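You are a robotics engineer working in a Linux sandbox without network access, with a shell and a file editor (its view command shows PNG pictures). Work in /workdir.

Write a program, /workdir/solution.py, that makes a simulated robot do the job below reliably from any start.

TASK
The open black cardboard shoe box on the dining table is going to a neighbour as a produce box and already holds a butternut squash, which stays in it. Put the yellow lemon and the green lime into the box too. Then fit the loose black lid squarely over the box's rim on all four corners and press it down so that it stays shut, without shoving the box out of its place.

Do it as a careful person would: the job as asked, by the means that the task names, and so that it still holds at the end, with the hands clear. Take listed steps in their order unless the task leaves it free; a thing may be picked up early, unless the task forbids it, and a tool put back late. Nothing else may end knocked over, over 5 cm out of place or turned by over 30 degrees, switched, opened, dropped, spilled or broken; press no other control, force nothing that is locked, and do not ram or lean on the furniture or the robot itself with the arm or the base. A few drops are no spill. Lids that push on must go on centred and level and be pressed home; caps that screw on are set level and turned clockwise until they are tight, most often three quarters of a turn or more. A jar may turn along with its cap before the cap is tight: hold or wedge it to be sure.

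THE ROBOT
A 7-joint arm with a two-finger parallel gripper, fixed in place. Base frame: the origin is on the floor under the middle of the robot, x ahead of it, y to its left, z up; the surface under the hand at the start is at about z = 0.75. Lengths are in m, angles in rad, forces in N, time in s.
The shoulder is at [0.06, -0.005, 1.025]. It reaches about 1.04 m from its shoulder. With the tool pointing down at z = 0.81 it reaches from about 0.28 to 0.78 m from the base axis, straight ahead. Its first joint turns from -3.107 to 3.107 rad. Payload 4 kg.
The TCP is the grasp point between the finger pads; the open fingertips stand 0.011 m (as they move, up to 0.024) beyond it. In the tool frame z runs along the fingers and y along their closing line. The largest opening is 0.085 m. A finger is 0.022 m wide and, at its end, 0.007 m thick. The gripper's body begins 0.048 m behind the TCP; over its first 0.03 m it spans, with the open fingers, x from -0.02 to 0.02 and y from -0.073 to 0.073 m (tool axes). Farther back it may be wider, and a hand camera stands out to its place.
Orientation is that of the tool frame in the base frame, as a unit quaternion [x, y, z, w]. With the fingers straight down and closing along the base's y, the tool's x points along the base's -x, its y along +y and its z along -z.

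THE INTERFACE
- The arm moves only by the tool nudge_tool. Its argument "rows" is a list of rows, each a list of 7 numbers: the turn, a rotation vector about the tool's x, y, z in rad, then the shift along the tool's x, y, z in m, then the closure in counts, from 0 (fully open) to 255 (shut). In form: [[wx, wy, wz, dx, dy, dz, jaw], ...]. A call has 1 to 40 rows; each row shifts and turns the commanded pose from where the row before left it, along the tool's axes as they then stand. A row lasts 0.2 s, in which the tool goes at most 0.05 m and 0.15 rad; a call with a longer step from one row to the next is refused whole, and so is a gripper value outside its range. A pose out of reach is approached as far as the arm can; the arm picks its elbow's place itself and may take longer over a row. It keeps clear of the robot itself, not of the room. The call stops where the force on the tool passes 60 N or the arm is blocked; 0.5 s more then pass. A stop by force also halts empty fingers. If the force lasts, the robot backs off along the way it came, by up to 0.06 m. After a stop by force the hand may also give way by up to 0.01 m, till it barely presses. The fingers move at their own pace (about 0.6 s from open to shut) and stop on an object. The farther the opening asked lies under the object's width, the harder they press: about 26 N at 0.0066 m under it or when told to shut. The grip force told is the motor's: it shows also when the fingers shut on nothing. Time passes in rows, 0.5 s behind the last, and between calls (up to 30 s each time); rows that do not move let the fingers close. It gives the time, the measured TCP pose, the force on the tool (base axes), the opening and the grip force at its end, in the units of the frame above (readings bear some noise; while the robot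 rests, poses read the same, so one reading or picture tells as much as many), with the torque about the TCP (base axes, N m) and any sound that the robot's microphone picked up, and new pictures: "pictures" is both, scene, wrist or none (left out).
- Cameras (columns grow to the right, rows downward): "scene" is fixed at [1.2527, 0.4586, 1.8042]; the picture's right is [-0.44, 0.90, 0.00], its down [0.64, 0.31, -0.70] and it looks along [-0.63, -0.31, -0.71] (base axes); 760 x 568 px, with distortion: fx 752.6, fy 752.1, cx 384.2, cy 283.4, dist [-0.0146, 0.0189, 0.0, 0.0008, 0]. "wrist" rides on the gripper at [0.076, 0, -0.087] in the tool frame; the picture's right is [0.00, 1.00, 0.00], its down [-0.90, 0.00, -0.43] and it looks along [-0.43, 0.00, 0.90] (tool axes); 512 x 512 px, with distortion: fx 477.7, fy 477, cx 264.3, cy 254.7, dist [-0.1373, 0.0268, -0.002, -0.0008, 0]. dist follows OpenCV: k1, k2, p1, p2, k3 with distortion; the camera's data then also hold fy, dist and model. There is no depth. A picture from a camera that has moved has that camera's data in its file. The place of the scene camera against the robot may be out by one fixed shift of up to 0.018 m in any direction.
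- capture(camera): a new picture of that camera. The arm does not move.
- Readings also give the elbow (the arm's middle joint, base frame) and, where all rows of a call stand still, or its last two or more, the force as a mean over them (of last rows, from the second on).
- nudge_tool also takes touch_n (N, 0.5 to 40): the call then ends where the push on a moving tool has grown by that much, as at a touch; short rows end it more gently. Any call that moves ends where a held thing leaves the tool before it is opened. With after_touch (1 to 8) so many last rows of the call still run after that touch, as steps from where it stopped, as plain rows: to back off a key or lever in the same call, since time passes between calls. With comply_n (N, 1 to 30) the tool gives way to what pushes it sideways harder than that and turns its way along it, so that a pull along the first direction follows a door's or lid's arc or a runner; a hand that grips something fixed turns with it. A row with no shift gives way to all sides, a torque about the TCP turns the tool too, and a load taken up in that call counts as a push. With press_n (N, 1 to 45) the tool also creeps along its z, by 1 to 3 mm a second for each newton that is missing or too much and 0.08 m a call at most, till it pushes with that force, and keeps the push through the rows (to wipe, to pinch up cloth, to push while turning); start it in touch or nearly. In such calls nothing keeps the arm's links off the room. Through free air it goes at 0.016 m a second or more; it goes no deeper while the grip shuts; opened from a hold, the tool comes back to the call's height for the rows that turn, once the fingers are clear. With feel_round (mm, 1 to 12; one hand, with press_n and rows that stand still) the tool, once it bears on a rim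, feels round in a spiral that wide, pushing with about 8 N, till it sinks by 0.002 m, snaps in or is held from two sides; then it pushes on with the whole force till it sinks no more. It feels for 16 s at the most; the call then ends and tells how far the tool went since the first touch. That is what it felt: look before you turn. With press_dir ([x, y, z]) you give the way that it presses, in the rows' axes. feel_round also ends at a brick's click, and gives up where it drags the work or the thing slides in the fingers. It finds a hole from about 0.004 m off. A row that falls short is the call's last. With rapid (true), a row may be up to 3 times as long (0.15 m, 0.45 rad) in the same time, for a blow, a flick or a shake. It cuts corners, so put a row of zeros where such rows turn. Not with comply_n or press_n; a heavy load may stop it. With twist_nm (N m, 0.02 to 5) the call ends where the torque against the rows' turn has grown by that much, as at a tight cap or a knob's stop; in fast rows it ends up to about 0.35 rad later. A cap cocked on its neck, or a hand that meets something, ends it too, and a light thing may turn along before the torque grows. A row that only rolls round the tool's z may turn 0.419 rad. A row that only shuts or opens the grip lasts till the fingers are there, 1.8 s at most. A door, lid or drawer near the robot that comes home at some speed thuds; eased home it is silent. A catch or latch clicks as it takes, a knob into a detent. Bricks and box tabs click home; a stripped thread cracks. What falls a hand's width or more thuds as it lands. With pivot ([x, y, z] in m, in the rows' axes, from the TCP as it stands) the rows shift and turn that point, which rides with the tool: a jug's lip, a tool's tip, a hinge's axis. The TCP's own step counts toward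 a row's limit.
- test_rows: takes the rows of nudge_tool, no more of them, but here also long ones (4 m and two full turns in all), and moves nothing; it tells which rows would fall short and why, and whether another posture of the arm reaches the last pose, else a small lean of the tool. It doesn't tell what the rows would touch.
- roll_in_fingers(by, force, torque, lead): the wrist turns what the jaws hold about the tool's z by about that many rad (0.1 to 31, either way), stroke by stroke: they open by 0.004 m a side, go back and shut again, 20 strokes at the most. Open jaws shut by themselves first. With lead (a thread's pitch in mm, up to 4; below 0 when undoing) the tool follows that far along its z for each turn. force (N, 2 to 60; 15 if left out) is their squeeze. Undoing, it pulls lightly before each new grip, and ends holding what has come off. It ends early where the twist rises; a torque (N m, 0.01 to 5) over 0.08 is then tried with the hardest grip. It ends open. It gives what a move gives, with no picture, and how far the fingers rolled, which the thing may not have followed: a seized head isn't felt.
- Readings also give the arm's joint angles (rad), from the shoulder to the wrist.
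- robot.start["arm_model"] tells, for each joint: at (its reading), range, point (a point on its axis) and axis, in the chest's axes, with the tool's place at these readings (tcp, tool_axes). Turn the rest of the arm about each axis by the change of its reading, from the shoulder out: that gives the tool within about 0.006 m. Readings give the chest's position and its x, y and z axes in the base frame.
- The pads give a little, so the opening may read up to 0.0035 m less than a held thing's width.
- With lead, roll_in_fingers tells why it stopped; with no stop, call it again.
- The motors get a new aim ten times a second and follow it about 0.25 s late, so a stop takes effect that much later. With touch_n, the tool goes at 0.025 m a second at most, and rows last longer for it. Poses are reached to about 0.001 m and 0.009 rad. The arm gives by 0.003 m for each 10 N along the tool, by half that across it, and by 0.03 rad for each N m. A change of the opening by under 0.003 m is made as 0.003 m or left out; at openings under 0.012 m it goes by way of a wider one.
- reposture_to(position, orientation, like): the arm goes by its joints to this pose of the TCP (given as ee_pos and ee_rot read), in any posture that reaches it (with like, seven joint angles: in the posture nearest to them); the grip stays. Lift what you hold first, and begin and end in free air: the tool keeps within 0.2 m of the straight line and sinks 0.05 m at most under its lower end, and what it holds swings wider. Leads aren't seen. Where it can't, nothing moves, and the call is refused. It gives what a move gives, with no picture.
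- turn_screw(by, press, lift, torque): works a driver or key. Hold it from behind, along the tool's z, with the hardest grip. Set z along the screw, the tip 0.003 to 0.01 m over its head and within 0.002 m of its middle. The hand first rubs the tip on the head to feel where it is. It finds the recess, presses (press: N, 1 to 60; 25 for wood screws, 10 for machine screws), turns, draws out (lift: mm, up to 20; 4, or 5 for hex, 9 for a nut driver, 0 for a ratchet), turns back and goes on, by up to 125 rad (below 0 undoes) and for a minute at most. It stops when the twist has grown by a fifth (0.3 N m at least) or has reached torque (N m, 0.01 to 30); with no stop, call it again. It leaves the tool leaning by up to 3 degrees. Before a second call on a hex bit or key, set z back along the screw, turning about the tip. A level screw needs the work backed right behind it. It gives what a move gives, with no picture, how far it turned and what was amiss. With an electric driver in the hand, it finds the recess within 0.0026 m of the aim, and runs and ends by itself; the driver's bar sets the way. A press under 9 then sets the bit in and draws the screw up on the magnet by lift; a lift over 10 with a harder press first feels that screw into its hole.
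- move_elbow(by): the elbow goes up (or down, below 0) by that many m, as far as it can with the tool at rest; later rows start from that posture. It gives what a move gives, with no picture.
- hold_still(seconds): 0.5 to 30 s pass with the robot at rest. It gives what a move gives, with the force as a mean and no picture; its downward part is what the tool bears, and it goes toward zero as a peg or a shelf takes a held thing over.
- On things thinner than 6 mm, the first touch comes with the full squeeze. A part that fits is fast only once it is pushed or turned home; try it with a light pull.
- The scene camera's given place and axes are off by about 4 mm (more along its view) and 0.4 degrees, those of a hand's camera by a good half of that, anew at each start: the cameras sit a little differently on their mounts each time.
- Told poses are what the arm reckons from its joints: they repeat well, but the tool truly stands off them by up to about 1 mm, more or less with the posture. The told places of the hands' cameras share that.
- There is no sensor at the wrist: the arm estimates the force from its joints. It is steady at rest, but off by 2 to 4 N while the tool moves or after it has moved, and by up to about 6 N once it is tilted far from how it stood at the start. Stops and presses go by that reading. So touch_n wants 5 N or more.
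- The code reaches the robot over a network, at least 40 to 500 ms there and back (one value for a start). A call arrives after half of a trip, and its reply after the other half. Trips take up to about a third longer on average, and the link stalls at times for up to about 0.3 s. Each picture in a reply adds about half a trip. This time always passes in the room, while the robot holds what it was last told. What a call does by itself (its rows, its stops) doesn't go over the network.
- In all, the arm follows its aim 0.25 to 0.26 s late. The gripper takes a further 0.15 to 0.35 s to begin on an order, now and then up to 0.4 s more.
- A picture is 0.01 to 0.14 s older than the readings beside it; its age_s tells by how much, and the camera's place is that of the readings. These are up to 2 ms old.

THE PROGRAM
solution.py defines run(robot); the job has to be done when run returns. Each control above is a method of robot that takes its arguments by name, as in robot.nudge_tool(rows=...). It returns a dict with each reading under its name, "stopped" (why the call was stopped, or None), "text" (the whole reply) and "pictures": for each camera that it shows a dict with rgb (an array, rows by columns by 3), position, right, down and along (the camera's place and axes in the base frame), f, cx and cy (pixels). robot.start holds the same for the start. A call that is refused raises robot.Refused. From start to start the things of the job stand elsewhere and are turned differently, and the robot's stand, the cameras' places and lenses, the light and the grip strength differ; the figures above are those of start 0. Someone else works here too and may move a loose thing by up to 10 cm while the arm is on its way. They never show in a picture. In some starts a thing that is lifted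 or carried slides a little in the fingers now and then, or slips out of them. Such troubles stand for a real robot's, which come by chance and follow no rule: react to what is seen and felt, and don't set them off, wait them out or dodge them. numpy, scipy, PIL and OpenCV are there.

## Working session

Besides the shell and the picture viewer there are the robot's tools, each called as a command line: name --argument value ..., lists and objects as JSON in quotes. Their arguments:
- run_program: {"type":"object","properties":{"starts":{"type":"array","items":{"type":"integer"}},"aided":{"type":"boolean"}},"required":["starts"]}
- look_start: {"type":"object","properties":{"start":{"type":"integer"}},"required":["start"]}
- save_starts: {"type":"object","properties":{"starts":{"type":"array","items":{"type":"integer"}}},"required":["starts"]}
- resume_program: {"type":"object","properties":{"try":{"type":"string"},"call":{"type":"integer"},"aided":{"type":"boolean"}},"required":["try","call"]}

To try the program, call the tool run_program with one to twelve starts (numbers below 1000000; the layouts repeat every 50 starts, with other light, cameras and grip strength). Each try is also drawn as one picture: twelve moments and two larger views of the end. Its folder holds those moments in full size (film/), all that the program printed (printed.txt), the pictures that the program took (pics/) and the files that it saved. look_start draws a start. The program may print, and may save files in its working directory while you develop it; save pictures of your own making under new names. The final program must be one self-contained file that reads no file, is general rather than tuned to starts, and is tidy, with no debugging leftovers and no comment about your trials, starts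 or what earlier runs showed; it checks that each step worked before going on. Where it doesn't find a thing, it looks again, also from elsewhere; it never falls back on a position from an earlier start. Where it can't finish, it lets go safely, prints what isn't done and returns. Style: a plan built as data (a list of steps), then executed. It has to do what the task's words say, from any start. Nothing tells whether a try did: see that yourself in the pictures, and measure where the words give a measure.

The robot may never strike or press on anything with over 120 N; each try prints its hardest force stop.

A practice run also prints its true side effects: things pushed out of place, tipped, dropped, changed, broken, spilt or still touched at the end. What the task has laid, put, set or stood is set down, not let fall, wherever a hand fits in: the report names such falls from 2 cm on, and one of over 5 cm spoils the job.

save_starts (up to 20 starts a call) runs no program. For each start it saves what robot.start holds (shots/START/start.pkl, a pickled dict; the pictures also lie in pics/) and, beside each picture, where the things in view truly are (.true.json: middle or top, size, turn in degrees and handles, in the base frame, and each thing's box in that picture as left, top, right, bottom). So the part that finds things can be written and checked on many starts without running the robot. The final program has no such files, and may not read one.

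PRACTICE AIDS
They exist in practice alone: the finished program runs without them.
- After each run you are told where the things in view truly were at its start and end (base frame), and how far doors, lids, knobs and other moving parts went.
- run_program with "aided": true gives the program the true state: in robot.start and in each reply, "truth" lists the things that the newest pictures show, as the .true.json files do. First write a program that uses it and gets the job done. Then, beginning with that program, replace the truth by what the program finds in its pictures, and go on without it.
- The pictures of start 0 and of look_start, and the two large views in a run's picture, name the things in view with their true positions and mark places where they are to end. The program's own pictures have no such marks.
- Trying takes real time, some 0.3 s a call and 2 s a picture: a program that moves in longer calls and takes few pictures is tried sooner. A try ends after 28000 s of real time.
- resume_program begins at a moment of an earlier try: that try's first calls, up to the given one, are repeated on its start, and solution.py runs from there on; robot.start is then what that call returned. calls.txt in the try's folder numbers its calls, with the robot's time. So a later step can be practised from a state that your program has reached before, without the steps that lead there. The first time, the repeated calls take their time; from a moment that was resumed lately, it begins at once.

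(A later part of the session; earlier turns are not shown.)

resume_program --try "068_start4145" --call 101 --aided true

```text
start 4145: the program ran to its end; ended at 170 s after 0 calls; force stops 0; side effects: lime is still touched; picture: runs/071_start4145/film.png
truly, at the start (base frame, m): lemon middle [0.73, -0.177, 0.778], turned 175.0 degrees; shoe box middle [0.55, 0.06, 0.808], turned -90.0 degrees; lime middle [0.707, -0.022, 0.773], turned 129.0 degrees
truly, at the end (base frame, m): lemon middle [0.509, -0.022, 0.782], turned 179.0 degrees; shoe box middle [0.55, 0.06, 0.808], turned -90.0 degrees; lime middle [0.498, 0.083, 0.905], turned 130.0 degrees; butternut squash middle [0.585, 0.058, 0.804], turned -90.0 degrees; hen shaker middle [0.75, 0.17, 0.784], turned -80.0 degrees; bud vase middle [0.7, 0.32, 0.825], turned 180.0 degrees; box lid middle [0.45, 0.39, 0.768], turned 180.0 degrees; hen shaker middle [0.78, 0.23, 0.784], turned -120.0 degrees; napkin middle [0.57, -0.221, 0.752], its own corners [[0.68, -0.129, 0.751], [0.673, -0.128, 0.752], [0.675, -0.136, 0.753], [0.677, -0.139, 0.754]], 26% lying open; mug middle [0.868, 0.039, 0.798], turned -140.0 degrees
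truly, parts that move: dial turns from 0 (shut) to 355 (open) degrees: 0 at the start, 0 to 0 on the way, 0 at the end
0.0513 15.4 [0.4992, 0.0826, 0.9143] 169.7
time_s: 169.7
ee_pos: [0.4992, 0.0826, 0.9143]
ee_rot: [-0.012, 1.0, 0.005, 0.002]
contact_force: [1.9, -1.1, -2.1]
torque: [0.09, 0.32, -0.11]
gripper_width: 0.0513
grip_force: 15.4
joint angles: [-0.538, 0.852, -1.302, 1.691, -2.286, -1.278, -0.922]
elbow: [0.3229, -0.169, 1.3058]
joints allow a turn about the tool's z of: [2.793, -4.363]
chest position: [-0.0001, -0.0, 1.0248]
chest axes: [[1.0, 0.0, 0.0], [0.0, 1.0, 0.0], [0.0, 0.0, 1.0]]
```

```bash
cd /workdir && cat > solution.py <<'E'
import numpy as np
def run(robot):
    s=robot.start
    jaw=255*(1-0.0415/0.085)
    r=robot.nudge_tool(rows=[[0,0,0,0,0,0,jaw]]*3)
    print(r['gripper_width'],r['grip_force'],r['time_s'])
    r=robot.nudge_tool(rows=[[0,0,0,0,0,0.0049,jaw]]*27,touch_n=7)
    print(r['gripper_width'],r['grip_force'],r['time_s'],r['ee_pos'],r['stopped'])
E
echo ok
```

```text
ok
```

resume_program --try "068_start4145" --call 101 --aided true

```text
start 4145: the program ran to its end; ended at 178 s after 2 calls; force stops 0; side effects: lime is still touched; picture: runs/072_start4145/film.png
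truly, at the start (base frame, m): lemon middle [0.73, -0.177, 0.778], turned 175.0 degrees; shoe box middle [0.55, 0.06, 0.808], turned -90.0 degrees; lime middle [0.707, -0.022, 0.773], turned 129.0 degrees
truly, at the end (base frame, m): lemon middle [0.509, -0.022, 0.782], turned 179.0 degrees; shoe box middle [0.55, 0.06, 0.808], turned -90.0 degrees; lime middle [0.499, 0.084, 0.778], turned 130.0 degrees; butternut squash middle [0.585, 0.058, 0.804], turned -90.0 degrees; hen shaker middle [0.75, 0.17, 0.784], turned -80.0 degrees; bud vase middle [0.7, 0.32, 0.825], turned 180.0 degrees; box lid middle [0.45, 0.39, 0.768], turned 180.0 degrees; napkin middle [0.57, -0.221, 0.752], its own corners [[0.68, -0.129, 0.751], [0.673, -0.128, 0.752], [0.675, -0.136, 0.753], [0.677, -0.139, 0.754]], 26% lying open; hen shaker middle [0.78, 0.23, 0.784], turned -120.0 degrees; mug middle [0.868, 0.039, 0.798], turned -140.0 degrees
0.0476 28.8 171.9
0.0476 29.0 178.2 [0.5, 0.0838, 0.788] stopped in row 27: the force on the tool changed by as much as was asked; the commanded pose now lies on the row's line, as far along as the tool got
```

```bash
cd /workdir && grep -l "GENTLE\|gentle" runs/*/solution.py | head -3; ls runs | head -30 | tr '\n' ' '; f=$(grep -l "GENTLE\|gentle" runs/*/solution.py | head -1); grep -n -i "gentle\|bruis" -A3 $f | head -50; grep -rli "bruis\|dent\b\|squash.*N" runs/*/printed.txt runs/*/calls.txt | head
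```

```text
runs/019_start10/solution.py
runs/019_start19/solution.py
runs/019_start24/solution.py
004_start6 005_start15 006_start15 007_start15 008_start15 009_start15 010_start34 011_start10 011_start14 011_start19 011_start2 011_start23 011_start24 011_start41 011_start42 011_start49 011_start7 012_start15 013_start15 014_start15 015_start15 016_start10 016_start2 016_start23 016_start24 016_start34 016_start41 017_start23 018_start15 019_start10 119:GENTLE_N = 10.0
120-TOUCH_N = 7.0
121-
122-
--
399:        """Closes the fingers in small steps till they hold a fruit without bruising it; tells whether they do."""
400-        while self.asked > 0.03:
401:            if self.reading["grip_force"] >= GENTLE_N:
402-                return True
403-            self.set_opening(self.asked - 0.0031)
404-        return False
```

```bash
cd /workdir && grep -n -i "def squeeze\|def shut\|def grip\|def pick" -A22 runs/016_start10/solution.py | head -120; cat > solution.py <<'E'
import numpy as np
def run(robot):
    r=robot.nudge_tool(rows=[[0,0,0,0,0,0,255]]*8)
    print(r['gripper_width'],r['grip_force'],r['time_s'],r['text'][-300:])
    r=robot.nudge_tool(rows=[[0,0,0,0,0,-0.005,255]]*6)
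    print(r['gripper_width'],r['grip_force'],r['time_s'],r['ee_pos'],r['stopped'])
    r=robot.hold_still(seconds=10)
    print(r['gripper_width'],r['grip_force'],r['time_s'],r['ee_pos'],r['stopped'])
    r=robot.nudge_tool(rows=[[0,0,0,0,0,0.005,255]]*6)
    r=robot.nudge_tool(rows=[[0,0,0,0,0,0,0]]*6)
    r=robot.nudge_tool(rows=[[0,0,0,0,0,-0.02,0]]*6)
E
```

```text
388:    def shut(self):
389-        self.set_opening(0.0)
390-
391:    def squeeze(self, narrowest):
392-        """Closes the fingers in small steps till they hold something gently; tells whether they do."""
393-        while self.asked > narrowest:
394-            if self.reading["grip_force"] > 16 or (self.holding and self.opening - self.asked > 0.0027):
395-                return True
396-            self.set_opening(self.asked - 0.0031)
397-        return False
398-
399-# ---------------------------------------------------------------------------------------------
400-# Pictures
401-# ---------------------------------------------------------------------------------------------
402-
403-WOOD_RGB = np.array([1.0, 0.68, 0.42])
404-
405-
406-def hue_saturation_value(rgb):
407-    return np.moveaxis(cv2.cvtColor(rgb.astype(np.float32), cv2.COLOR_RGB2HSV), -1, 0)
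408-
409-
410-def between(values, low, high):
411-    return (values > low) & (values < high)
412-
413-
--
1246:def pick(job, fruit):
1247-    """Takes a fruit and lifts it into free air; gives its pose in the hand."""
1248-    arm, room = job.arm, job.room
1249-    grasp, posture = plan_grasp(arm, fruit, room.clutter(job.eyes.views))
1250-    above = hover(grasp)
1251-    arm.travel(posture, above)
1252-    arm.set_opening(fruit.opening)
1253-    aim_again(job, fruit)
1254-    job.way_out = [above]
1255-    arm.line(grasp.backed(0.07))
1256-    grasp = grasp.shifted(aim_again(job, fruit))
1257-    arm.line(grasp.backed(0.045))
1258-    if arm.line(grasp, step=0.005, touch=TOUCH_N) and np.linalg.norm(arm.pose.p - grasp.p) > 0.008:
1259-        raise Trouble(f"the hand met something on its way to the {fruit.name}")
1260-    arm.set_opening(2 * np.linalg.norm(grasp.R[:, 1] @ room.fruit[fruit].R * fruit.radii) + 0.008)
1261-    if not arm.squeeze(fruit.width - 0.02):
1262-        arm.set_opening(fruit.opening)
1263-        raise Trouble(f"the fingers missed the {fruit.name}")
1264-
1265-    def put_back():
1266-        job.back_out()
1267-        arm.travel(posture, above)
1268-        job.way_out = [above]
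```

resume_program --try "068_start4145" --call 92 --aided true

```text
start 4145: the program ran to its end; ended at 180 s after 6 calls; force stops 0; side effects: none; picture: runs/073_start4145/film.png
truly, at the start (base frame, m): lemon middle [0.73, -0.177, 0.778], turned 175.0 degrees; shoe box middle [0.55, 0.06, 0.808], turned -90.0 degrees; lime middle [0.707, -0.022, 0.773], turned 129.0 degrees
truly, at the end (base frame, m): lemon middle [0.509, -0.022, 0.782], turned 179.0 degrees; shoe box middle [0.55, 0.06, 0.808], turned -90.0 degrees; lime middle [0.707, -0.023, 0.773], turned 129.0 degrees; butternut squash middle [0.585, 0.058, 0.804], turned -90.0 degrees; mug middle [0.868, 0.039, 0.798], turned -140.0 degrees; hen shaker middle [0.75, 0.17, 0.784], turned -80.0 degrees; napkin middle [0.57, -0.221, 0.752], its own corners [[0.68, -0.129, 0.751], [0.673, -0.128, 0.752], [0.675, -0.136, 0.753], [0.677, -0.139, 0.754]], 26% lying open; hen shaker middle [0.78, 0.23, 0.784], turned -120.0 degrees; dial middle [0.8, -0.3, 0.798], turned to 0.0 degrees (shut 0.0, open 355.0); kitchen timer middle [0.8, -0.3, 0.767], turned 150.0 degrees; bud vase middle [0.7, 0.32, 0.825], turned 180.0 degrees; side plate middle [1.05, -0.08, 0.759], turned 180.0 degrees; fork middle [1.05, -0.22, 0.751], turned -176.0 degrees
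truly, parts that move: dial turns from 0 (shut) to 355 (open) degrees: 0 at the start, 0 to 0 on the way, 0 at the end
0.0476 37.8 161.4 dth: 0.0476
grip_force: 37.8
joint angles: [-0.476, 1.229, -1.096, 1.201, -1.997, -1.161, -0.593]
elbow: [0.4059, -0.1889, 1.1711]
joints allow a turn about the tool's z of: [2.967, -3.665]
chest position: [-0.0002, -0.0, 1.0248]
chest axes: [[1.0, 0.0, 0.0001], [0.0, 1.0, 0.0], [-0.0001, 0.0, 1.0]]
0.0473 36.6 163.2 [0.7024, -0.0237, 0.8121] None
0.0473 36.8 173.8 [0.7023, -0.0236, 0.8116] None
```

resume_program --try "068_start4145" --call 42 --aided true

```text
start 4145: the program ran to its end; ended at 99 s after 6 calls; force stops 0; side effects: lemon broken; picture: runs/074_start4145/film.png
truly, at the start (base frame, m): lemon middle [0.73, -0.177, 0.778], turned 175.0 degrees; shoe box middle [0.55, 0.06, 0.808], turned -90.0 degrees; lime middle [0.707, -0.022, 0.773], turned 129.0 degrees
truly, at the end (base frame, m): lemon middle [0.73, -0.178, 0.778], turned 175.0 degrees; shoe box middle [0.55, 0.06, 0.808], turned -90.0 degrees; lime middle [0.707, -0.022, 0.773], turned 129.0 degrees; dial middle [0.8, -0.3, 0.798], turned to 0.0 degrees (shut 0.0, open 355.0); kitchen timer middle [0.8, -0.3, 0.767], turned 150.0 degrees; napkin middle [0.57, -0.221, 0.752], its own corners [[0.68, -0.129, 0.751], [0.673, -0.128, 0.752], [0.675, -0.136, 0.753], [0.677, -0.139, 0.754]], 26% lying open; mug middle [0.868, 0.039, 0.798], turned -140.0 degrees; butternut squash middle [0.585, 0.058, 0.804], turned -90.0 degrees; fork middle [1.05, -0.22, 0.751], turned -176.0 degrees; hen shaker middle [0.75, 0.17, 0.784], turned -80.0 degrees; side plate middle [1.05, -0.08, 0.759], turned 180.0 degrees; hen shaker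 middle [0.78, 0.23, 0.784], turned -120.0 degrees
truly, parts that move: dial turns from 0 (shut) to 355 (open) degrees: 0 at the start, 0 to 0 on the way, 0 at the end
0.0513 35.7 80.0 dth: 0.0513
grip_force: 35.7
joint angles: [-0.553, 1.246, -0.899, 0.887, -2.239, -1.211, -0.251]
elbow: [0.3939, -0.2159, 1.1641]
joints allow a turn about the tool's z of: [3.142, -3.316]
chest position: [-0.0002, -0.0, 1.0248]
chest axes: [[1.0, 0.0, 0.0001], [0.0, 1.0, 0.0], [-0.0001, 0.0, 1.0]]
0.0499 37.0 81.8 [0.725, -0.1783, 0.809] None
0.0499 37.1 92.4 [0.7252, -0.1783, 0.8092] None
```

```bash
cd /workdir && ./build.sh final && python /tmp/tidy.py; sed -n 80,158p src/40_room.py; cat src/60_lid.py
```

```text
1872 solution.py
unused def run
[]
[(1851, 'print(f"{goal}: {trouble}")'), (1870, 'print("Not done:", "; ".join(left.goal for left in PLAN[i:]))'), (1872, 'print("The lemon and the lime are in the box, and its lid is shut.")')]

    # Where the camera is and what it looks at, to see the table within reach, and then farther round.
    SWEEP = [((0.38, 0.36, 1.33), (0.42, 0.38)), ((0.42, -0.05, 1.33), (0.50, -0.03)),
             ((0.70, -0.25, 1.25), (0.78, -0.08)), ((0.70, 0.30, 1.25), (0.78, 0.12))]
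    WIDER_SWEEP = [((0.62, 0.05, 1.40), (0.80, 0.05)), ((0.55, 0.48, 1.35), (0.68, 0.48)),
                   ((0.42, 0.15, 1.35), (0.38, 0.15)), ((0.35, -0.35, 1.38), (0.42, -0.35)),
                   ((0.62, -0.32, 1.33), (0.78, -0.35))]

    def __init__(self, robot, arm):
        self.robot, self.arm = robot, arm
        self.camera, self.views = Camera(), []
        picture = robot.start["pictures"]["wrist"]
        self.mount = arm.pose.inverse() @ camera_pose(picture)
        self.keep(picture)
        self.scene_camera = Camera()
        self.scene_camera.balance([View(robot.start["pictures"]["scene"], self.scene_camera)])

    def overview(self):
        return View(self.robot.capture(camera="scene")["pictures"]["scene"], self.scene_camera)

    def keep(self, picture):
        self.views.append(View(picture, self.camera, (self.arm.pose, self.arm.opening)))
        return self.views[-1]

    def snap(self):
        return self.keep(self.robot.capture(camera="wrist")["pictures"]["wrist"])

    def look(self, eye, at, rolls=np.radians(np.arange(0, 360, 45))):
        """A view of a point from this place, or from the nearest one in reach; rolls are the picture's ways down."""
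        eye = np.array(eye, float)
        for _ in range(8):
            poses = [Pose(eye, frame(at - eye, heading(roll))) @ self.mount.inverse() for roll in rolls]
            ways = [(self.arm.chain([pose]), pose) for pose in poses if pose.p[2] > CLEAR_Z - 0.02]
            ways = [(way, pose) for way, pose in ways if way]
            if ways:
                (_, postures), pose = min(ways, key=lambda option: option[0][0])
                self.arm.travel(postures[0], pose)
                return self.snap()
            eye += 0.04 * unit(OPEN_AIR - eye)
        raise NoWay("the camera cannot get there")

    def look_down(self, at, height, **more):
        return self.look(at + height * UP, at, **more)

    def sweep(self, stations):
        """The views from those of the stations that the arm gets to."""
        views = []
        for eye, at in stations:
            with suppress(NoWay):
                views.append(self.look(eye, np.array([*at, TABLE_Z])))
        return views


class Watch:
    """Notices from the scene camera that the box or the lid has been moved: brown then shows where it was black."""

    def __init__(self, eyes, size):
        self.eyes, self.size = eyes, size
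        self.pose = self.covered = self.light = None

    def set_on(self, pose):
        """Watches the thing at this pose from now on, but for what the arm or the other thing may hide of it."""
        if self.pose and apart(pointing(pose, self.pose.R[:, 0]), self.pose) < 0.008:
            return
        arm, view = self.eyes.arm, self.eyes.overview()
        self.pose, self.covered, self.light = pose, view.black(), view.tones()[2]
        for block, size in arm.room.blocks():
            around = view.silhouette(block.place(CUBE * (size / 2 + 0.02) - size[2] / 2 * UP))
            self.covered &= around if size is self.size else ~around
        centres, radii = arm.balls(arm.posture)
        for centre, radius in zip(centres[0], radii):
            self.covered &= ~view.silhouette(centre + CUBE * (radius + 0.015))

    def moved(self):
        """Whether a patch of brown has come to light since the last look."""
        view = self.eyes.overview()
        bared = self.covered & (view.wood() | view.cardboard()) & (view.tones()[2] > 1.25 * self.light)
        self.covered &= ~bared
        return ndimage.binary_opening(bared, disc(1)).sum() > max(0.02 * self.covered.sum(), 100)


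# ---------------------------------------------------------------------------------------------
# Choosing how to take the lid and how to bring it onto the box
# ---------------------------------------------------------------------------------------------

CARRY_Z = TABLE_Z + TALLEST + 0.18  # A lid that tips in the fingers still clears everything from here.
OVERHANG = 0.065
SLANTS = np.radians([-15, -10, -5, 0, 5, 10])
MOST_TILT = np.radians(14)
SLIP_OFF = np.radians(5)  # The lower finger leaves the lid tipped down by this much, or its tip would hook the skirt.
LID_BALLS = lattice([-0.125, -0.04, 0.04, 0.125], [-0.065, 0.065], [-LID[2] / 2]).reshape(-1, 3)

# The lid goes on by one far corner: that corner is hung outside the box's and drawn against its side, then the other
# far corner is let down. Each row: how far that corner is beyond the box's end, beside it and under its rim; how far
# the held corner is beside the box; the pitch and the roll in degrees.
SEATING = [(0.010, 0.015, -0.030, 0.012, 10, 7),
           (0.010, 0.015, 0.013, 0.012, 10, 7),
           (0.008, -0.011, 0.013, 0.005, 10, 7),
           (0.008, -0.011, 0.013, 0.005, 10, -1),
           (0.000, -0.002, 0.030, 0.001, 9.7, 0)]


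def lid_grip(side, slant):
    """The tool's pose in the lid's frame, pinching a corner at its -x end with the camera looking along its side.

    The lower finger bears both skirts that meet there, so the lid cannot topple between the pads.
    """
    axes = frame(heading(side * slant), side * UP)
    corner_in_hand = [0.0085 + 0.028 * min(np.tan(slant), 0), 0, -0.011]
    return Pose(np.array([-1, side, -1]) * LID / 2 - axes @ corner_in_hand, axes)


def fit_held_lid(view, lid, side, random):
    """The pose of the lid in the fingers, from the outline of its side, and how well that shows.

    A lid that slides droops and swivels about the pinched corner. Its side may shine at this low angle, so edges
    count whichever way they step; edges within the side count against it.
    """
    length, y, height = LID[0] / 2, side * (LID[1] / 2 - 0.0005), LID[2] - 0.001
    lines = [(length - x, y, z, 1, X) for x in 0.39 - np.geomspace(0.16, 0.39, 35) for z in (-0.001, -height)]
    lines += [(length - x, y, z, -0.4 if x else 1, UP)
              for x in (0, *np.arange(0.02, 0.1, 0.01)) for z in np.linspace(-0.006, 0.006 - height, 16)]
    points, weights, along = (np.array([line[part] for line in lines]) for part in (slice(3), 3, 4))
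    pivot = Pose(np.array([-1, side, -1]) * LID / 2 + [0.014, -side * 0.009, 0], turn(UP, -side * 0.98))
    spread = np.array([0.0002, 0.0002, 0.0008, 0.01, 0.08, 0.04])

    def contrasts(changes, blur):
        moved = [pivot.local(p) @ turn(-changes[:, 3:]) + changes[:, None, :3] for p in (points, points + along / 500)]
        pixels, ahead = (view.project((lid @ pivot).place(p)) for p in moved)
        tangent = (ahead - pixels) / np.linalg.norm(ahead - pixels, axis=-1, keepdims=True)
        image = cv2.GaussianBlur(np.sqrt(view.colours() + 0.01), (0, 0), blur) * blur
        dy, dx = (view.read(slope, pixels) for slope in np.gradient(image, axis=(0, 1)))
        tx, ty = tangent[..., :1], tangent[..., 1:]
        step = np.maximum(np.linalg.norm(dx * ty - dy * tx, axis=-1) - np.linalg.norm(dx * tx + dy * ty, axis=-1), 0)
        return np.sqrt(step / (step + 0.1)) * view.read(view.clear, pixels)

    changes = random.normal(size=(8000, 6)) * spread * [1, 1, 1, 1, 1, 3.5] + [0, 0, 0, 0, 0.04, 0]
    for blur, scale in ((3, 0.3), (3, 0.2), (2, 0.15), (2, 0.1), (1.5, 0.06), (1.5, 0.04), (1.5, 0.02), (1.5, 0.01)):
        scores = np.concatenate([contrasts(part, blur) @ weights for part in np.array_split(changes, 8)])
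        unlikely = 0.5 * ((changes / spread)[:, :5] ** 2).sum(1) + 0.5 * np.log1p((changes[:, 5] / spread[5]) ** 2)
        best = changes[np.argsort(unlikely - scores)[:40]]
        changes = np.vstack([best, np.resize(best, (800, 6)) + scale * spread * random.normal(size=(800, 6))])
    return (lid @ pivot).changed(best[0]) @ pivot.inverse(), contrasts(best[:1], blur)[0, weights > 0].mean()


def seating_poses(box, low_side):
    """The poses that the lid goes through to get onto the box, with its +x end leading."""
    corner = np.array([LID[0] / 2 - CARD, low_side * (LID[1] / 2 - CARD), -LID[2]])
    poses = []
    for beyond, beside, under, held_beside, pitch, roll in SEATING:
        yaw = low_side * (beside - held_beside) / BOX[0]
        R = turn(UP, yaw) @ turn(Y, np.radians(pitch)) @ turn(X, -low_side * np.radians(roll))
        place = np.array([BOX[0] / 2 + beyond, low_side * (BOX[1] / 2 + beside), -under])
        poses.append(box @ Pose(place - R @ corner, R))
    return poses


def swing(start, end, count=9):
    """Poses that take the wrist round in front of the shoulder from one pose to the other."""
    wrists = [pose.backed(WRIST_BACK).p - SHOULDER for pose in (start, end)]
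    polar = np.array([[np.hypot(x, y), np.arctan2(y, x), z] for x, y, z in wrists])
    spin, poses = turn_vector(end.R @ start.R.T), []
    for t in np.linspace(0, 1, count + 1)[1:]:
        radius, azimuth, z = polar[0] + t * (polar[1] - polar[0])
        radius += (0.38 - radius) * 0.7 * np.sin(np.pi * t)
        poses.append(Pose(SHOULDER + radius * heading(azimuth) + z * UP, turn(spin, t) @ start.R).backed(-WRIST_BACK))
    return poses


def carry_poses(start, box, grip, low_side):
    """The tool's way from a pose in free air with the lid, over the box, down, and away without it."""
    seats = [pose @ grip for pose in seating_poses(box, low_side)]
    away = seats[-1].backed(0.055)
    return swing(start, box.at_height(CARRY_Z) @ grip), [seats[0], seats[2], seats[-1], away, away.at_height(CLEAR_Z)]


class LidPlan(NamedTuple):
    cost: float
    lid: Pose
    box: Pose
    grip: Pose
    side: int
    posture: np.ndarray


def run_up(lid, grip):
    """The tool's way in to the lid: in free air, halfway down, before its end, and round it."""
    grasp = lid @ grip
    before = grasp.backed(0.05)
    return [before.at_height(CLEAR_Z), before.at_height(RIM_Z), before, grasp]


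def lift_off(grasp):
    """The tool's way straight up with the lid."""
    return [grasp.at_height(z) for z in (RIM_Z, CLEAR_Z, CARRY_Z - LID[2] / 2)]


def overhang(room, lid, grip):
    """How far the lower finger stays from the table's edge."""
    return -room.edge.local((lid @ grip).place([[x, 0, 0.024] for x in (-0.011, 0.011)]))[:, 0].max()


def plan_lid(arm):
    """The easiest way to pinch a corner of the lid that overhangs the table and carry it onto the box, or None.

    The hand should end up between the box and the table's edge, not low over the things farther in.
    """
    room, plans = arm.room, []
    for box, lid, side, slant in product(both_ways(room.box), both_ways(room.lid), (1, -1), SLANTS):
        grip = lid_grip(side, slant)
        if overhang(room, lid, grip) < 0.008:
            continue
        taking = run_up(lid, grip) + lift_off(lid @ grip)
        carry, landing = carry_poses(taking[-1], box, grip, side)
        way = arm.chain(taking + carry + landing)
        if way:
            farther_in = (box.R @ grip.p) @ room.edge.R[:, 0] > 0
            plans.append(LidPlan(way[0] + 20 * abs(slant) + 25 * farther_in, lid, box, grip, side, way[1][0]))
    return min(plans, key=lambda plan: plan.cost, default=None)
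```

```bash
cd /workdir && cat src/30_vision.py
```

```text
# ---------------------------------------------------------------------------------------------
# Pictures
# ---------------------------------------------------------------------------------------------

WOOD_RGB = np.array([1.0, 0.68, 0.42])


def hue_saturation_value(rgb):
    return np.moveaxis(cv2.cvtColor(rgb.astype(np.float32), cv2.COLOR_RGB2HSV), -1, 0)


def between(values, low, high):
    return (values > low) & (values < high)


def disc(radius):
    return cv2.getStructuringElement(cv2.MORPH_ELLIPSE, (2 * radius + 1, 2 * radius + 1))


def camera_pose(picture):
    axes = np.column_stack([picture["right"], picture["down"], picture["along"]])
    return Pose(np.array(picture["position"], float), turn(turn_vector(axes)))


class Camera:
    """What is known about a camera: its colour gains and the error of its mount."""

    def __init__(self):
        self.gains = np.ones(3)
        self.error = np.zeros(6)

    def balance(self, views):
        """Sets the gains so that the table's wood has its usual tone in these views."""
        rgb = np.concatenate([cv2.blur(view.raw, (4, 4))[::4, ::4] for view in views]) / 255
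        hue, saturation, value = hue_saturation_value(rgb)
        wood = rgb[between(hue, 12, 34) & between(saturation, 0.42, 0.8) & between(value, 0.2, 0.9)]
        if len(wood) > 1000:
            self.gains = WOOD_RGB / np.median(wood / wood[:, :1], 0)


class View:
    """One picture, with the means to go between its pixels and the base frame."""

    def __init__(self, picture, camera, hand=None):
        self.camera, self.told = camera, camera_pose(picture)
        self.matrix = np.array([[picture["f"], 0, picture["cx"]],
                                [0, picture.get("fy", picture["f"]), picture["cy"]], [0, 0, 1]])
        self.distortion = np.array(picture.get("dist", np.zeros(5)), float)
        self.raw = np.array(picture["rgb"], np.uint8)
        self.clear = np.zeros(self.raw.shape[:2], np.uint8)
        self.clear[2:-2, 2:-2] = 1
        if hand:
            self.hide_fingers(*hand)

    def colours(self):
        """The picture with the camera's colour cast taken out, from 0 to 1."""
        levels = np.linspace(0, 1, 256)[:, None]
        table = np.where(levels > 0.97, levels, np.minimum(levels * self.camera.gains, 1))
        return cv2.LUT(self.raw, table[None].astype(np.float32))

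    def tones(self):
        """Hue, saturation and value."""
        return hue_saturation_value(cv2.GaussianBlur(self.colours(), (0, 0), 1.0))

    def hide_fingers(self, tool, opening):
        for middle, half in list(zip(*hand_blocks(opening)))[:6]:
            self.clear[self.silhouette(tool.place(middle + CUBE * (half + 0.003)), self.told)] = 0

    def silhouette(self, corners, pose=None):
        """The pixels that a convex body with these corners covers."""
        hull = cv2.convexHull(self.project(corners, pose).astype(np.int32))
        return cv2.fillConvexPoly(np.zeros_like(self.clear), hull, 1) > 0

    @property
    def pose(self):
        return self.told.changed(self.camera.error)

    def project(self, points, pose=None):
        local = (pose or self.pose).local(points)
        x, y = (local[..., i] / np.maximum(local[..., 2], 1e-3) for i in (0, 1))
        k1, k2, p1, p2, k3 = self.distortion
        r2 = np.minimum(x * x + y * y, 1.5)
        radial = 1 + k1 * r2 + k2 * r2 ** 2 + k3 * r2 ** 3
        bent = np.stack([x * radial + 2 * p1 * x * y + p2 * (r2 + 2 * x * x),
                         y * radial + p1 * (r2 + 2 * y * y) + 2 * p2 * x * y], -1)
        return np.clip(bent * np.diag(self.matrix)[:2] + self.matrix[:2, 2], -3000, 3000)

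    def rays(self, pixels):
        flat = cv2.undistortPoints(np.array(pixels, float).reshape(-1, 1, 2), self.matrix, self.distortion)[:, 0]
        rays = np.column_stack([flat, np.ones(len(flat))]) @ self.pose.R.T
        return rays / np.linalg.norm(rays, axis=1, keepdims=True)

    @staticmethod
    def read(image, pixels):
        """The image's values at a 2-d array of pixels."""
        return cv2.remap(image.astype(np.float32), pixels.astype(np.float32), None, cv2.INTER_LINEAR)

    def wood(self):
        hue, saturation, _ = self.tones()
        return between(hue, 19, 32) & between(saturation, 0.40, 0.72)

    def cardboard(self):
        hue, saturation, _ = self.tones()
        return between(hue, 31, 42) & between(saturation, 0.33, 0.85)

    def black(self):
        _, saturation, value = self.tones()
        return (saturation < 0.33) & (value < 0.5)

    def vividness(self):
        """Brightness plus colourfulness: low only on black."""
        red, green, blue = cv2.split(self.colours())
        return 2 * np.maximum(np.maximum(red, green), blue) - np.minimum(np.minimum(red, green), blue)


def mosaic(views, images, points):
    """The mean of the views' images at a 2-d array of points, and which points were seen at all."""
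    total, weight = 0, 0
    for view, image in zip(views, images):
        pixels = view.project(points)
        seen = view.read(view.clear, pixels)
        total, weight = total + seen * view.read(image, pixels), weight + seen
    return total / np.maximum(weight, 1e-6), weight > 0.5


# ---------------------------------------------------------------------------------------------
# Finding the table's edge, the box, the lid and the squash
# ---------------------------------------------------------------------------------------------

CELL = 0.004
GROUND = lattice(np.arange(0.05, 1.2, CELL), np.arange(-0.7, 0.85, CELL), [0.0])[:, :, 0]


def best_match(image, seen, depth_in_shape, reach, yaws, band=0.014, fill=0.0):
    """Where and how turned a shape stands out best from its surround: score, cell and yaw."""
    span = np.arange(-int(reach / CELL), int(reach / CELL) + 1) * CELL
    offsets = lattice(span, span, [0.0])[:, :, 0]
    image, seen = (image * seen).astype(np.float32), seen.astype(np.float32)

    def mean(region):
        kernel = (region / region.sum()).astype(np.float32)
        cover = cv2.filter2D(seen, -1, kernel, borderType=cv2.BORDER_CONSTANT)
        return cv2.filter2D(image, -1, kernel, borderType=cv2.BORDER_CONSTANT) / np.maximum(cover, 1e-3), cover

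    best = (-np.inf, None, None)
    for yaw in yaws:
        depth = depth_in_shape(offsets @ turn(UP, yaw))
        inside, cover_in = mean(between(depth, 0, band) + fill * (depth > 0))
        outside, cover_out = mean(between(depth, -band, 0))
        score = (inside - outside) * np.minimum(1, np.minimum(cover_in, cover_out) / 0.8)
        if score.max() > best[0]:
            best = (score.max(), np.unravel_index(score.argmax(), score.shape), yaw)
    return best


def find_rectangle(views, masks, size, z):
    """The rough pose of a level rectangle at this height that the masks fill, or None."""
    image, seen = mosaic(views, masks, GROUND + z * UP)
    seen &= block_gap(GROUND[..., :2], PLATFORM[0][:2], PLATFORM[1][:2]) > 0
    score, cell, yaw = best_match(image, seen, lambda p: -block_gap(p[..., :2], 0, size[:2] / 2), 0.21,
                                  np.radians(np.arange(0, 180, 3)), fill=0.3)
    return level_pose(*GROUND[cell][:2], z, yaw) if score > 0.4 else None


def find_table_edge(views):
    """A frame on the table's near edge whose x points onto the table, or None.

    The edge is the line with most wood just inside it, most floor just outside it, and no wood farther out.
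    """
    wood, seen = mosaic(views, [view.wood() for view in views], GROUND + TABLE_Z * UP)
    points, wood, best = GROUND[seen], wood[seen], (60, None)
    for yaw in np.radians(np.arange(-45, 45, 0.5)):
        row = np.round(points @ heading(yaw) / CELL).astype(int) + 200
        wood_before, floor_before = (np.cumsum(np.bincount(row, cells, 500)) for cells in (wood, 1 - wood))
        inside, outside = wood_before[6:] - wood_before[3:-3], floor_before[3:-3] - floor_before[:-6]
        score = np.minimum(inside, outside) - (wood_before[3:-3] - wood_before[:-6]) - 0.1 * wood_before[:-6]
        if score.max() > best[0]:
            best = (score.max(), Pose((score.argmax() - 196.5) * CELL * heading(yaw) + TABLE_Z * UP, turn(UP, yaw)))
    return best[1]


SQUASH_BALLS = np.array([(-0.064, 0.051), (-0.045, 0.049), (-0.025, 0.043), (-0.005, 0.037), (0.015, 0.033),
                         (0.035, 0.031), (0.055, 0.030), (0.075, 0.028)])
SQUASH_Z = TABLE_Z + 0.054


def depth_in_squash(points):
    return np.max([r - np.linalg.norm(points - x * X, axis=-1) for x, r in SQUASH_BALLS], 0)


def find_squash(view, box):
    """The pose of the squash (x towards its neck) in a view from above the box, or None."""
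    spots = lattice(*(np.arange(-s / 2, s / 2, CELL) for s in BOX[:2]), [SQUASH_Z - RIM_Z])[:, :, 0]
    light, seen = mosaic([view], [np.log(view.tones()[2] + 0.02)], box.place(spots))
    score, cell, yaw = best_match(light, seen, depth_in_squash, 0.14, np.radians(np.arange(0, 360, 5)), band=0.01)
    return box @ Pose(spots[cell], turn(UP, yaw)) if score > 0.25 else None


def outline(size, pose, eye, open_top):
    """Points on the edges of a black block that show from the eye: place, direction, way to the black side.

    The block's frame lies in the middle of its top. An open top shows as a black-to-brown step all round.
    """
    eye, half, edges = pose.local(eye), size / 2, []
    middle = -half[2] * UP
    faces = [(axis, side) for axis in range(3) for side in (-1, 1)]
    facing = {(axis, side): side * (eye - middle)[axis] > half[axis] for axis, side in faces}
    for a, b in product(faces, faces):
        if a[0] >= b[0]:
            continue
        out_a, out_b = (side * np.eye(3)[axis] for axis, side in (a, b))
        along = np.eye(3)[3 - a[0] - b[0]]
        centre = middle + (out_a + out_b) * half
        if open_top and b == (2, 1):
            centre, black_side = centre - 0.0015 * out_a, out_a
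        elif facing[a] != facing[b]:
            black_side = -(out_a + out_b)
            centre = centre + 0.0005 * black_side
        else:
            continue
        reach = along @ half - 0.008
        edges += [(centre + t * along, along, black_side) for t in np.arange(-reach, reach, 0.008)]
    return np.array(edges).transpose(1, 0, 2)


def seek_edges(view, pose, edges, width):
    """Where the edges show in the view, sought so many pixels to either side.

    Gives the edge points that were found, their pixels, the pixel normals, and how many were in sight.
    """
    points, along, black_side = edges
    pixels = view.project(pose.place(points))
    tangent = view.project(pose.place(points + 0.002 * along)) - pixels
    tangent /= np.linalg.norm(tangent, axis=1, keepdims=True) + 1e-9
    normal = tangent[:, ::-1] * [1, -1]
    normal *= np.sign(np.sum(normal * (pixels - view.project(pose.place(points + 0.002 * black_side))), 1))[:, None]
    across = np.arange(-width - 1, width + 1.01, 0.25)
    lines = pixels[:, None] + across[:, None] * normal[:, None]
    image = view.vividness()
    profile = np.mean([view.read(image, lines + t * tangent[:, None]) for t in range(-2, 3)], 0)
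    rise = ndimage.gaussian_filter1d(np.sqrt(profile + 0.02), 3, order=1)[:, 4:-4] * 4
    in_sight = view.read(view.clear, lines).min(1) > 0.9
    found = in_sight & (rise.max(1) > 0.02) & between(rise.argmax(1), 0, rise.shape[1] - 1)
    hits = pixels + across[4 + rise.argmax(1), None] * normal
    return points[found], hits[found], normal[found], in_sight.sum()


LEVEL = [0, 1, 5]
FREE = [0, 1, 2, 3, 4, 5]
MOUNT_SPREAD = np.array([0.002, 0.002, 0.003, 0.004, 0.004, 0.004])


def fit_blocks(views, blocks, calibrate=False, widths=(14, 8, 4, 3)):
    """Fits blocks (size, open top, rough pose, free axes) to their outlines, and if asked the camera's mount.

    Gives their poses, and for each the share of its outline in sight that was found where it belongs.
    """
    camera, poses = views[0].camera, [block[2] for block in blocks]
    starts = np.cumsum([0] + [len(block[3]) for block in blocks])

    def unpack(x):
        changes = np.zeros((len(blocks), 6))
        for change, block, start in zip(changes, blocks, starts):
            change[block[3]] = x[start:start + len(block[3])]
        return [pose.changed(c) for pose, c in zip(poses, changes)], x[-6:] if calibrate else camera.error

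    def misses(x):
        moved, error = unpack(x)
        return [np.sum((view.project(moved[i].place(points), view.told.changed(error)) - hits) * normal, 1)
                for i, view, (points, hits, normal, _) in sought]

    def residuals(x):
        prior = [x[:starts[-1]] / 0.05] + ([x[-6:] / MOUNT_SPREAD] * 8 if calibrate else [])
        return np.concatenate(misses(x) + prior)

    for width in widths:
        sought = [(i, view, seek_edges(view, poses[i], outline(size, poses[i], view.pose.p, open_top), width))
                  for i, (size, open_top, _, _) in enumerate(blocks) for view in views]
        first = np.concatenate([np.zeros(starts[-1]), camera.error if calibrate else []])
        x = least_squares(residuals, first, loss="cauchy", f_scale=width / 4, x_scale=0.001, max_nfev=25).x
        last = misses(x)
        poses, camera.error = unpack(x)
    good, in_sight = np.zeros((2, len(blocks)))
    for (i, _, found), miss in zip(sought, last):
        good[i] += np.sum(np.abs(miss) < 1.5)
        in_sight[i] += found[3]
    return poses, good / np.maximum(in_sight, 60)


# ---------------------------------------------------------------------------------------------
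# Finding the fruit and the things that stand around
# ---------------------------------------------------------------------------------------------

class Fruit(NamedTuple):
    name: str
    length: float
    width: float
    hues: tuple
    core_hues: tuple
    saturation: float

    @property
    def radii(self):
        return np.array([self.length, self.width, self.width]) / 2

    @property
    def opening(self):
        return min(self.length + 0.019, MAX_OPENING)


LEMON = Fruit("lemon", 0.084, 0.057, (37.5, 66), (39.5, 58), 0.66)
LIME = Fruit("lime", 0.059, 0.047, (46, 110), (65, 105), 0.58)


class Sighting(NamedTuple):
    eye: np.ndarray
    ray: np.ndarray
    distance: float
    long_axis: np.ndarray

    def at_height(self, z):
        return self.eye + self.ray * (z - self.eye[2]) / self.ray[2]

    def misses(self, point):
        return np.linalg.norm(np.cross(point - self.eye, self.ray))


def solidity(mask):
    """The share of its convex hull that a patch fills."""
    points = cv2.findNonZero(mask.astype(np.uint8))
    return len(points) / cv2.fillConvexPoly(np.zeros(mask.shape, np.uint8), cv2.convexHull(points), 1).sum()


def round_off(patch, glare):
    """The patch with those spots of glare at its rim that make it rounder."""
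    spots, _ = ndimage.label(glare & ~patch)
    for spot in np.trim_zeros(np.unique(spots[ndimage.binary_dilation(patch, disc(2))])):
        grown = ndimage.binary_fill_holes(ndimage.binary_closing(patch | (spots == spot), disc(2)))
        if grown.sum() < 2 * patch.sum() and solidity(grown) > min(solidity(patch), 0.96):
            patch = grown | patch
    return patch


def fruit_mask(view, fruit):
    """The pixels of the fruit's colour, with the highlights among them."""
    hue, saturation, value = view.tones()
    coloured = between(hue, *fruit.hues) & (saturation > fruit.saturation - 0.33) & (value > 0.12)
    strong = coloured & between(hue, *fruit.core_hues) & (saturation > fruit.saturation)
    strong = ndimage.binary_opening(strong, disc(2))
    near = ndimage.distance_transform_edt(~strong) < 18
    patches, _ = ndimage.label(coloured & (near | (value > 0.85)))
    glare = (value > 0.85) & ((saturation < 0.15) | between(hue, 45, 120))
    mask = np.zeros_like(view.clear)
    for patch in np.unique(patches[strong]):
        mask |= round_off(ndimage.binary_fill_holes(patches == patch), glare)
    return cv2.morphologyEx(mask, cv2.MORPH_OPEN, disc(3))


def sight_fruit(view, fruit):
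    """The whole, oval patches of the fruit's colour that have its size somewhere just above the table."""
    sightings = []
    for contour in cv2.findContours(fruit_mask(view, fruit), cv2.RETR_EXTERNAL, cv2.CHAIN_APPROX_NONE)[0]:
        hull = cv2.convexHull(contour)
        if cv2.contourArea(contour) < max(120, 0.85 * cv2.contourArea(hull)):
            continue
        if view.read(view.clear, contour).min() < 0.5:
            continue
        rays = view.rays(hull)
        axes = frame(rays.mean(0), view.pose.R[:, 1])
        local = rays @ axes
        m = cv2.moments((1000 * local[:, :2] / local[:, 2:]).astype(np.float32))
        spread, ways = np.linalg.eigh(np.array([[m["mu20"], m["mu11"]], [m["mu11"], m["mu02"]]]) / m["m00"])
        across, lengthways = 4 * np.sqrt(spread) / 1000 + 1 / view.matrix[0, 0]
        ray = unit(axes @ [m["m10"] / m["m00"], m["m01"] / m["m00"], 1000])
        distance = fruit.width / across
        on_table = (TABLE_Z + fruit.width / 2 - view.pose.p[2]) / min(ray[2], -0.05)
        if 0.68 < distance / on_table < 1.2 and lengthways / across < 1.15 * fruit.length / fruit.width:
            long_axis = axes[:, :2] @ ways[:, 1]
            sightings.append(Sighting(view.pose.p, ray, distance, unit(long_axis - ray * long_axis[2] / ray[2])))
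    return sightings


def triangulate(sightings):
    """The point nearest to the sightings' rays, and by how much it misses them."""
    aside = [np.eye(3) - np.outer(s.ray, s.ray) for s in sightings]
    point = np.linalg.lstsq(sum(aside), sum(A @ s.eye for A, s in zip(aside, sightings)), rcond=None)[0]
    return point, max(np.linalg.norm(A @ (point - s.eye)) for A, s in zip(aside, sightings))


def bare_table(view):
    """The pixels that show nothing but the table's top. Glass gives itself away by its edges."""
    light = cv2.GaussianBlur(np.log(view.tones()[2] + 0.03), (0, 0), 0.8)
    smooth = np.abs(light - cv2.GaussianBlur(light, (0, 0), 2.5)) < 0.03
    bare = (view.wood() & smooth & (view.clear > 0)).astype(np.uint8)
    return cv2.dilate(cv2.erode(bare, disc(9)), disc(7))


def find_clutter(views):
    """Points that fill whatever stands on the table: the space through which no view sees the bare top.

    Patches as wide as a plate or a napkin are taken to be flat.
    """
    masks = [bare_table(view) for view in views]
    standing, points = np.ones(GROUND.shape[:2], np.uint8), []
    for layer, height in enumerate(np.arange(0.008, TALLEST, 0.008)):
        cells = np.nonzero(cv2.dilate(standing, disc(1)))
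        spots = GROUND[cells] + (TABLE_Z + height) * UP
        rows = np.resize(spots, (len(spots) // 1000 + 1, 1000, 3))
        free = np.any([view.read(mask, view.project(rows)) > 0.9 for view, mask in zip(views, masks)], 0)
        standing[cells] = ~free.ravel()[:len(spots)]
        if layer == 0:
            standing = cv2.morphologyEx(standing, cv2.MORPH_OPEN, disc(1))
            flat = cv2.dilate(cv2.erode(standing, disc(17)), disc(20))
        if height > FLAT:
            standing[flat > 0] = 0
        points.append(GROUND[standing > 0] + (TABLE_Z + height) * UP)
    return np.vstack(points)
```

run_program --starts '[21584,21585,21586,21587,21588,21589,21590,21591,21592,21593,21594,21595]' --aided false

```text
start 21584: the program ran to its end; ended at 656 s after 302 calls; force stops 0; side effects: none; picture: runs/075_start21584/film.png
truly, at the start (base frame, m): lemon middle [0.781, -0.281, 0.778], turned -75.0 degrees; shoe box middle [0.45, -0.09, 0.808], turned -90.0 degrees; lime middle [0.766, 0.018, 0.773], turned -83.0 degrees; butternut squash middle [0.485, -0.092, 0.804], turned -90.0 degrees
truly, at the end (base frame, m): shoe box middle [0.451, -0.091, 0.808], turned -90.0 degrees; box lid middle [0.451, -0.091, 0.853], turned -90.0 degrees
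truly, parts that move: dial turns from 0 (shut) to 355 (open) degrees: 0 at the start, 0 to 0 on the way, 0 at the end
lay the lid on the box: the arm finds no way to the box with the lid
lay the lid on the box: the arm finds no way to the box with the lid
The lemon and the lime are in the box, and its lid is shut.

start 21585: the program ran to its end; ended at 362 s after 220 calls; force stops 0; side effects: none; picture: runs/075_start21585/film.png
truly, at the start (base frame, m): lemon middle [0.766, -0.024, 0.778], turned -126.0 degrees; shoe box middle [0.55, 0.16, 0.808], turned -90.0 degrees; lime middle [0.757, 0.113, 0.773], turned -96.0 degrees; butternut squash middle [0.585, 0.158, 0.804], turned -90.0 degrees
truly, at the end (base frame, m): shoe box middle [0.551, 0.159, 0.808], turned -90.0 degrees; box lid middle [0.551, 0.159, 0.852], turned -90.0 degrees
truly, parts that move: dial turns from 0 (shut) to 355 (open) degrees: 0 at the start, 0 to 0 on the way, 0 at the end
The lemon and the lime are in the box, and its lid is shut.

start 21586: the program ran to its end; ended at 363 s after 212 calls; force stops 0; side effects: none; picture: runs/075_start21586/film.png
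truly, at the start (base frame, m): lemon middle [0.756, -0.055, 0.778], turned -118.0 degrees; shoe box middle [0.55, 0.11, 0.808], turned -90.0 degrees; lime middle [0.746, 0.095, 0.773], turned 122.0 degrees; butternut squash middle [0.585, 0.108, 0.804], turned -90.0 degrees; box lid middle [0.45, 0.44, 0.768], turned 180.0 degrees
truly, at the end (base frame, m): shoe box middle [0.551, 0.11, 0.808], turned -90.0 degrees; box lid middle [0.551, 0.11, 0.852], turned -90.0 degrees
truly, parts that move: dial turns from 0 (shut) to 355 (open) degrees: 0 at the start, 0 to 0 on the way, 0 at the end
The lemon and the lime are in the box, and its lid is shut.

start 21587: the program ran to its end; ended at 371 s after 224 calls; force stops 0; side effects: none; picture: runs/075_start21587/film.png
truly, at the start (base frame, m): lemon middle [0.918, -0.056, 0.778], turned 19.0 degrees; shoe box middle [0.6, 0.11, 0.808], turned -90.0 degrees; lime middle [0.749, 0.119, 0.773], turned 108.0 degrees; butternut squash middle [0.635, 0.108, 0.804], turned -90.0 degrees; box lid middle [0.5, 0.44, 0.768], turned 180.0 degrees; bud vase middle [0.75, 0.37, 0.825], turned 180.0 degrees; hen shaker middle [0.8, 0.22, 0.784], turned -80.0 degrees
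truly, at the end (base frame, m): shoe box middle [0.601, 0.11, 0.808], turned -90.0 degrees; box lid middle [0.601, 0.109, 0.853], turned -90.0 degrees
truly, parts that move: dial turns from 0 (shut) to 355 (open) degrees: 0 at the start, 0 to 0 on the way, 0 at the end
The lemon and the lime are in the box, and its lid is shut.

start 21588: the program ran to its end; ended at 413 s after 214 calls; force stops 0; side effects: none; picture: runs/075_start21588/film.png
truly, at the start (base frame, m): lemon middle [0.841, -0.104, 0.778], turned 14.0 degrees; shoe box middle [0.55, 0.16, 0.808], turned -90.0 degrees; lime middle [0.729, 0.171, 0.773], turned -125.0 degrees; napkin middle [0.57, -0.121, 0.752], its own corners [[0.68, -0.029, 0.751], [0.673, -0.028, 0.752], [0.675, -0.036, 0.753], [0.677, -0.039, 0.754]], 26% lying open; butternut squash middle [0.585, 0.158, 0.804], turned -90.0 degrees
truly, at the end (base frame, m): shoe box middle [0.551, 0.16, 0.808], turned -90.0 degrees; box lid middle [0.551, 0.16, 0.852], turned -90.0 degrees
truly, parts that move: dial turns from 0 (shut) to 355 (open) degrees: 0 at the start, 0 to 0 on the way, 0 at the end
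The lemon and the lime are in the box, and its lid is shut.

start 21589: the program ran to its end; ended at 356 s after 211 calls; force stops 0; side effects: none; picture: runs/075_start21589/film.png
truly, at the start (base frame, m): lemon middle [0.778, -0.07, 0.778], turned -28.0 degrees; shoe box middle [0.5, 0.11, 0.808], turned -90.0 degrees; lime middle [0.671, -0.012, 0.773], turned -141.0 degrees; napkin middle [0.52, -0.171, 0.752], its own corners [[0.63, -0.079, 0.751], [0.623, -0.078, 0.752], [0.625, -0.086, 0.753], [0.627, -0.089, 0.754]], 26% lying open; butternut squash middle [0.535, 0.108, 0.804], turned -90.0 degrees; dial middle [0.75, -0.25, 0.798], turned to 0.0 degrees (shut 0.0, open 355.0)
truly, at the end (base frame, m): shoe box middle [0.501, 0.11, 0.808], turned -90.0 degrees; box lid middle [0.501, 0.109, 0.853], turned -90.0 degrees
truly, parts that move: dial turns from 0 (shut) to 355 (open) degrees: 0 at the start, 0 to 0 on the way, 0 at the end
The lemon and the lime are in the box, and its lid is shut.

start 21590: the program ran to its end; ended at 362 s after 229 calls; force stops 0; side effects: none; picture: runs/075_start21590/film.png
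truly, at the start (base frame, m): lemon middle [0.693, -0.1, 0.778], turned -2.0 degrees; shoe box middle [0.5, 0.06, 0.808], turned -90.0 degrees; lime middle [0.841, 0.163, 0.773], turned 172.0 degrees; box lid middle [0.4, 0.39, 0.768], turned 180.0 degrees
truly, at the end (base frame, m): shoe box middle [0.501, 0.059, 0.808], turned -90.0 degrees; box lid middle [0.501, 0.059, 0.853], turned -90.0 degrees
truly, parts that move: dial turns from 0 (shut) to 355 (open) degrees: 0 at the start, 0 to 0 on the way, 0 at the end
The lemon and the lime are in the box, and its lid is shut.

start 21591: the program ran to its end; ended at 412 s after 229 calls; force stops 0; side effects: none; picture: runs/075_start21591/film.png
truly, at the start (base frame, m): lemon middle [0.828, -0.042, 0.778], turned -87.0 degrees; shoe box middle [0.55, 0.11, 0.808], turned -90.0 degrees; lime middle [0.9, 0.208, 0.773], turned -119.0 degrees; butternut squash middle [0.585, 0.108, 0.804], turned -90.0 degrees
truly, at the end (base frame, m): shoe box middle [0.551, 0.109, 0.808], turned -90.0 degrees; box lid middle [0.551, 0.109, 0.852], turned -90.0 degrees
truly, parts that move: dial turns from 0 (shut) to 355 (open) degrees: 0 at the start, 0 to 0 on the way, 0 at the end
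The lemon and the lime are in the box, and its lid is shut.

start 21592: the program ran to its end; ended at 363 s after 223 calls; force stops 0; side effects: none; picture: runs/075_start21592/film.png
truly, at the start (base frame, m): lemon middle [0.763, -0.168, 0.778], turned 6.0 degrees; shoe box middle [0.55, 0.06, 0.808], turned -90.0 degrees; lime middle [0.875, 0.168, 0.773], turned 106.0 degrees
truly, at the end (base frame, m): shoe box middle [0.551, 0.058, 0.808], turned -90.0 degrees; box lid middle [0.551, 0.058, 0.852], turned -90.0 degrees
truly, parts that move: dial turns from 0 (shut) to 355 (open) degrees: 0 at the start, 0 to 0 on the way, 0 at the end
The lemon and the lime are in the box, and its lid is shut.

start 21593: the program ran to its end; ended at 342 s after 215 calls; force stops 0; side effects: none; picture: runs/075_start21593/film.png
truly, at the start (base frame, m): lemon middle [0.891, -0.042, 0.778], turned -2.0 degrees; shoe box middle [0.6, 0.16, 0.808], turned -90.0 degrees; lime middle [0.754, 0.089, 0.773], turned -6.0 degrees; butternut squash middle [0.635, 0.158, 0.804], turned -90.0 degrees; box lid middle [0.5, 0.49, 0.768], turned 180.0 degrees; hen shaker middle [0.8, 0.27, 0.784], turned -80.0 degrees
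truly, at the end (base frame, m): shoe box middle [0.601, 0.159, 0.808], turned -90.0 degrees; box lid middle [0.601, 0.159, 0.852], turned -90.0 degrees
truly, parts that move: dial turns from 0 (shut) to 355 (open) degrees: 0 at the start, 0 to 0 on the way, 0 at the end
The lemon and the lime are in the box, and its lid is shut.

start 21594: the program ran to its end; ended at 420 s after 214 calls; force stops 0; side effects: none; picture: runs/075_start21594/film.png
truly, at the start (base frame, m): lemon middle [0.834, -0.133, 0.778], turned -166.0 degrees; shoe box middle [0.55, 0.11, 0.808], turned -90.0 degrees; lime middle [0.726, 0.041, 0.773], turned -67.0 degrees; napkin middle [0.57, -0.171, 0.752], its own corners [[0.68, -0.079, 0.751], [0.673, -0.078, 0.752], [0.675, -0.086, 0.753], [0.677, -0.089, 0.754]], 26% lying open
truly, at the end (base frame, m): shoe box middle [0.551, 0.11, 0.808], turned -90.0 degrees; box lid middle [0.551, 0.11, 0.852], turned -90.0 degrees
truly, parts that move: dial turns from 0 (shut) to 355 (open) degrees: 0 at the start, 0 to 0 on the way, 0 at the end
The lemon and the lime are in the box, and its lid is shut.

start 21595: the program ran to its end; ended at 448 s after 219 calls; force stops 0; side effects: none; picture: runs/075_start21595/film.png
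truly, at the start (base frame, m): lemon middle [0.73, -0.177, 0.778], turned 175.0 degrees; shoe box middle [0.55, 0.06, 0.808], turned -90.0 degrees; lime middle [0.707, -0.022, 0.773], turned 129.0 degrees; box lid middle [0.45, 0.39, 0.768], turned 180.0 degrees
truly, at the end (base frame, m): shoe box middle [0.551, 0.058, 0.808], turned -90.0 degrees; box lid middle [0.551, 0.057, 0.853], turned -90.0 degrees
truly, parts that move: dial turns from 0 (shut) to 355 (open) degrees: 0 at the start, 0 to 0 on the way, 0 at the end
The lemon and the lime are in the box, and its lid is shut.
```

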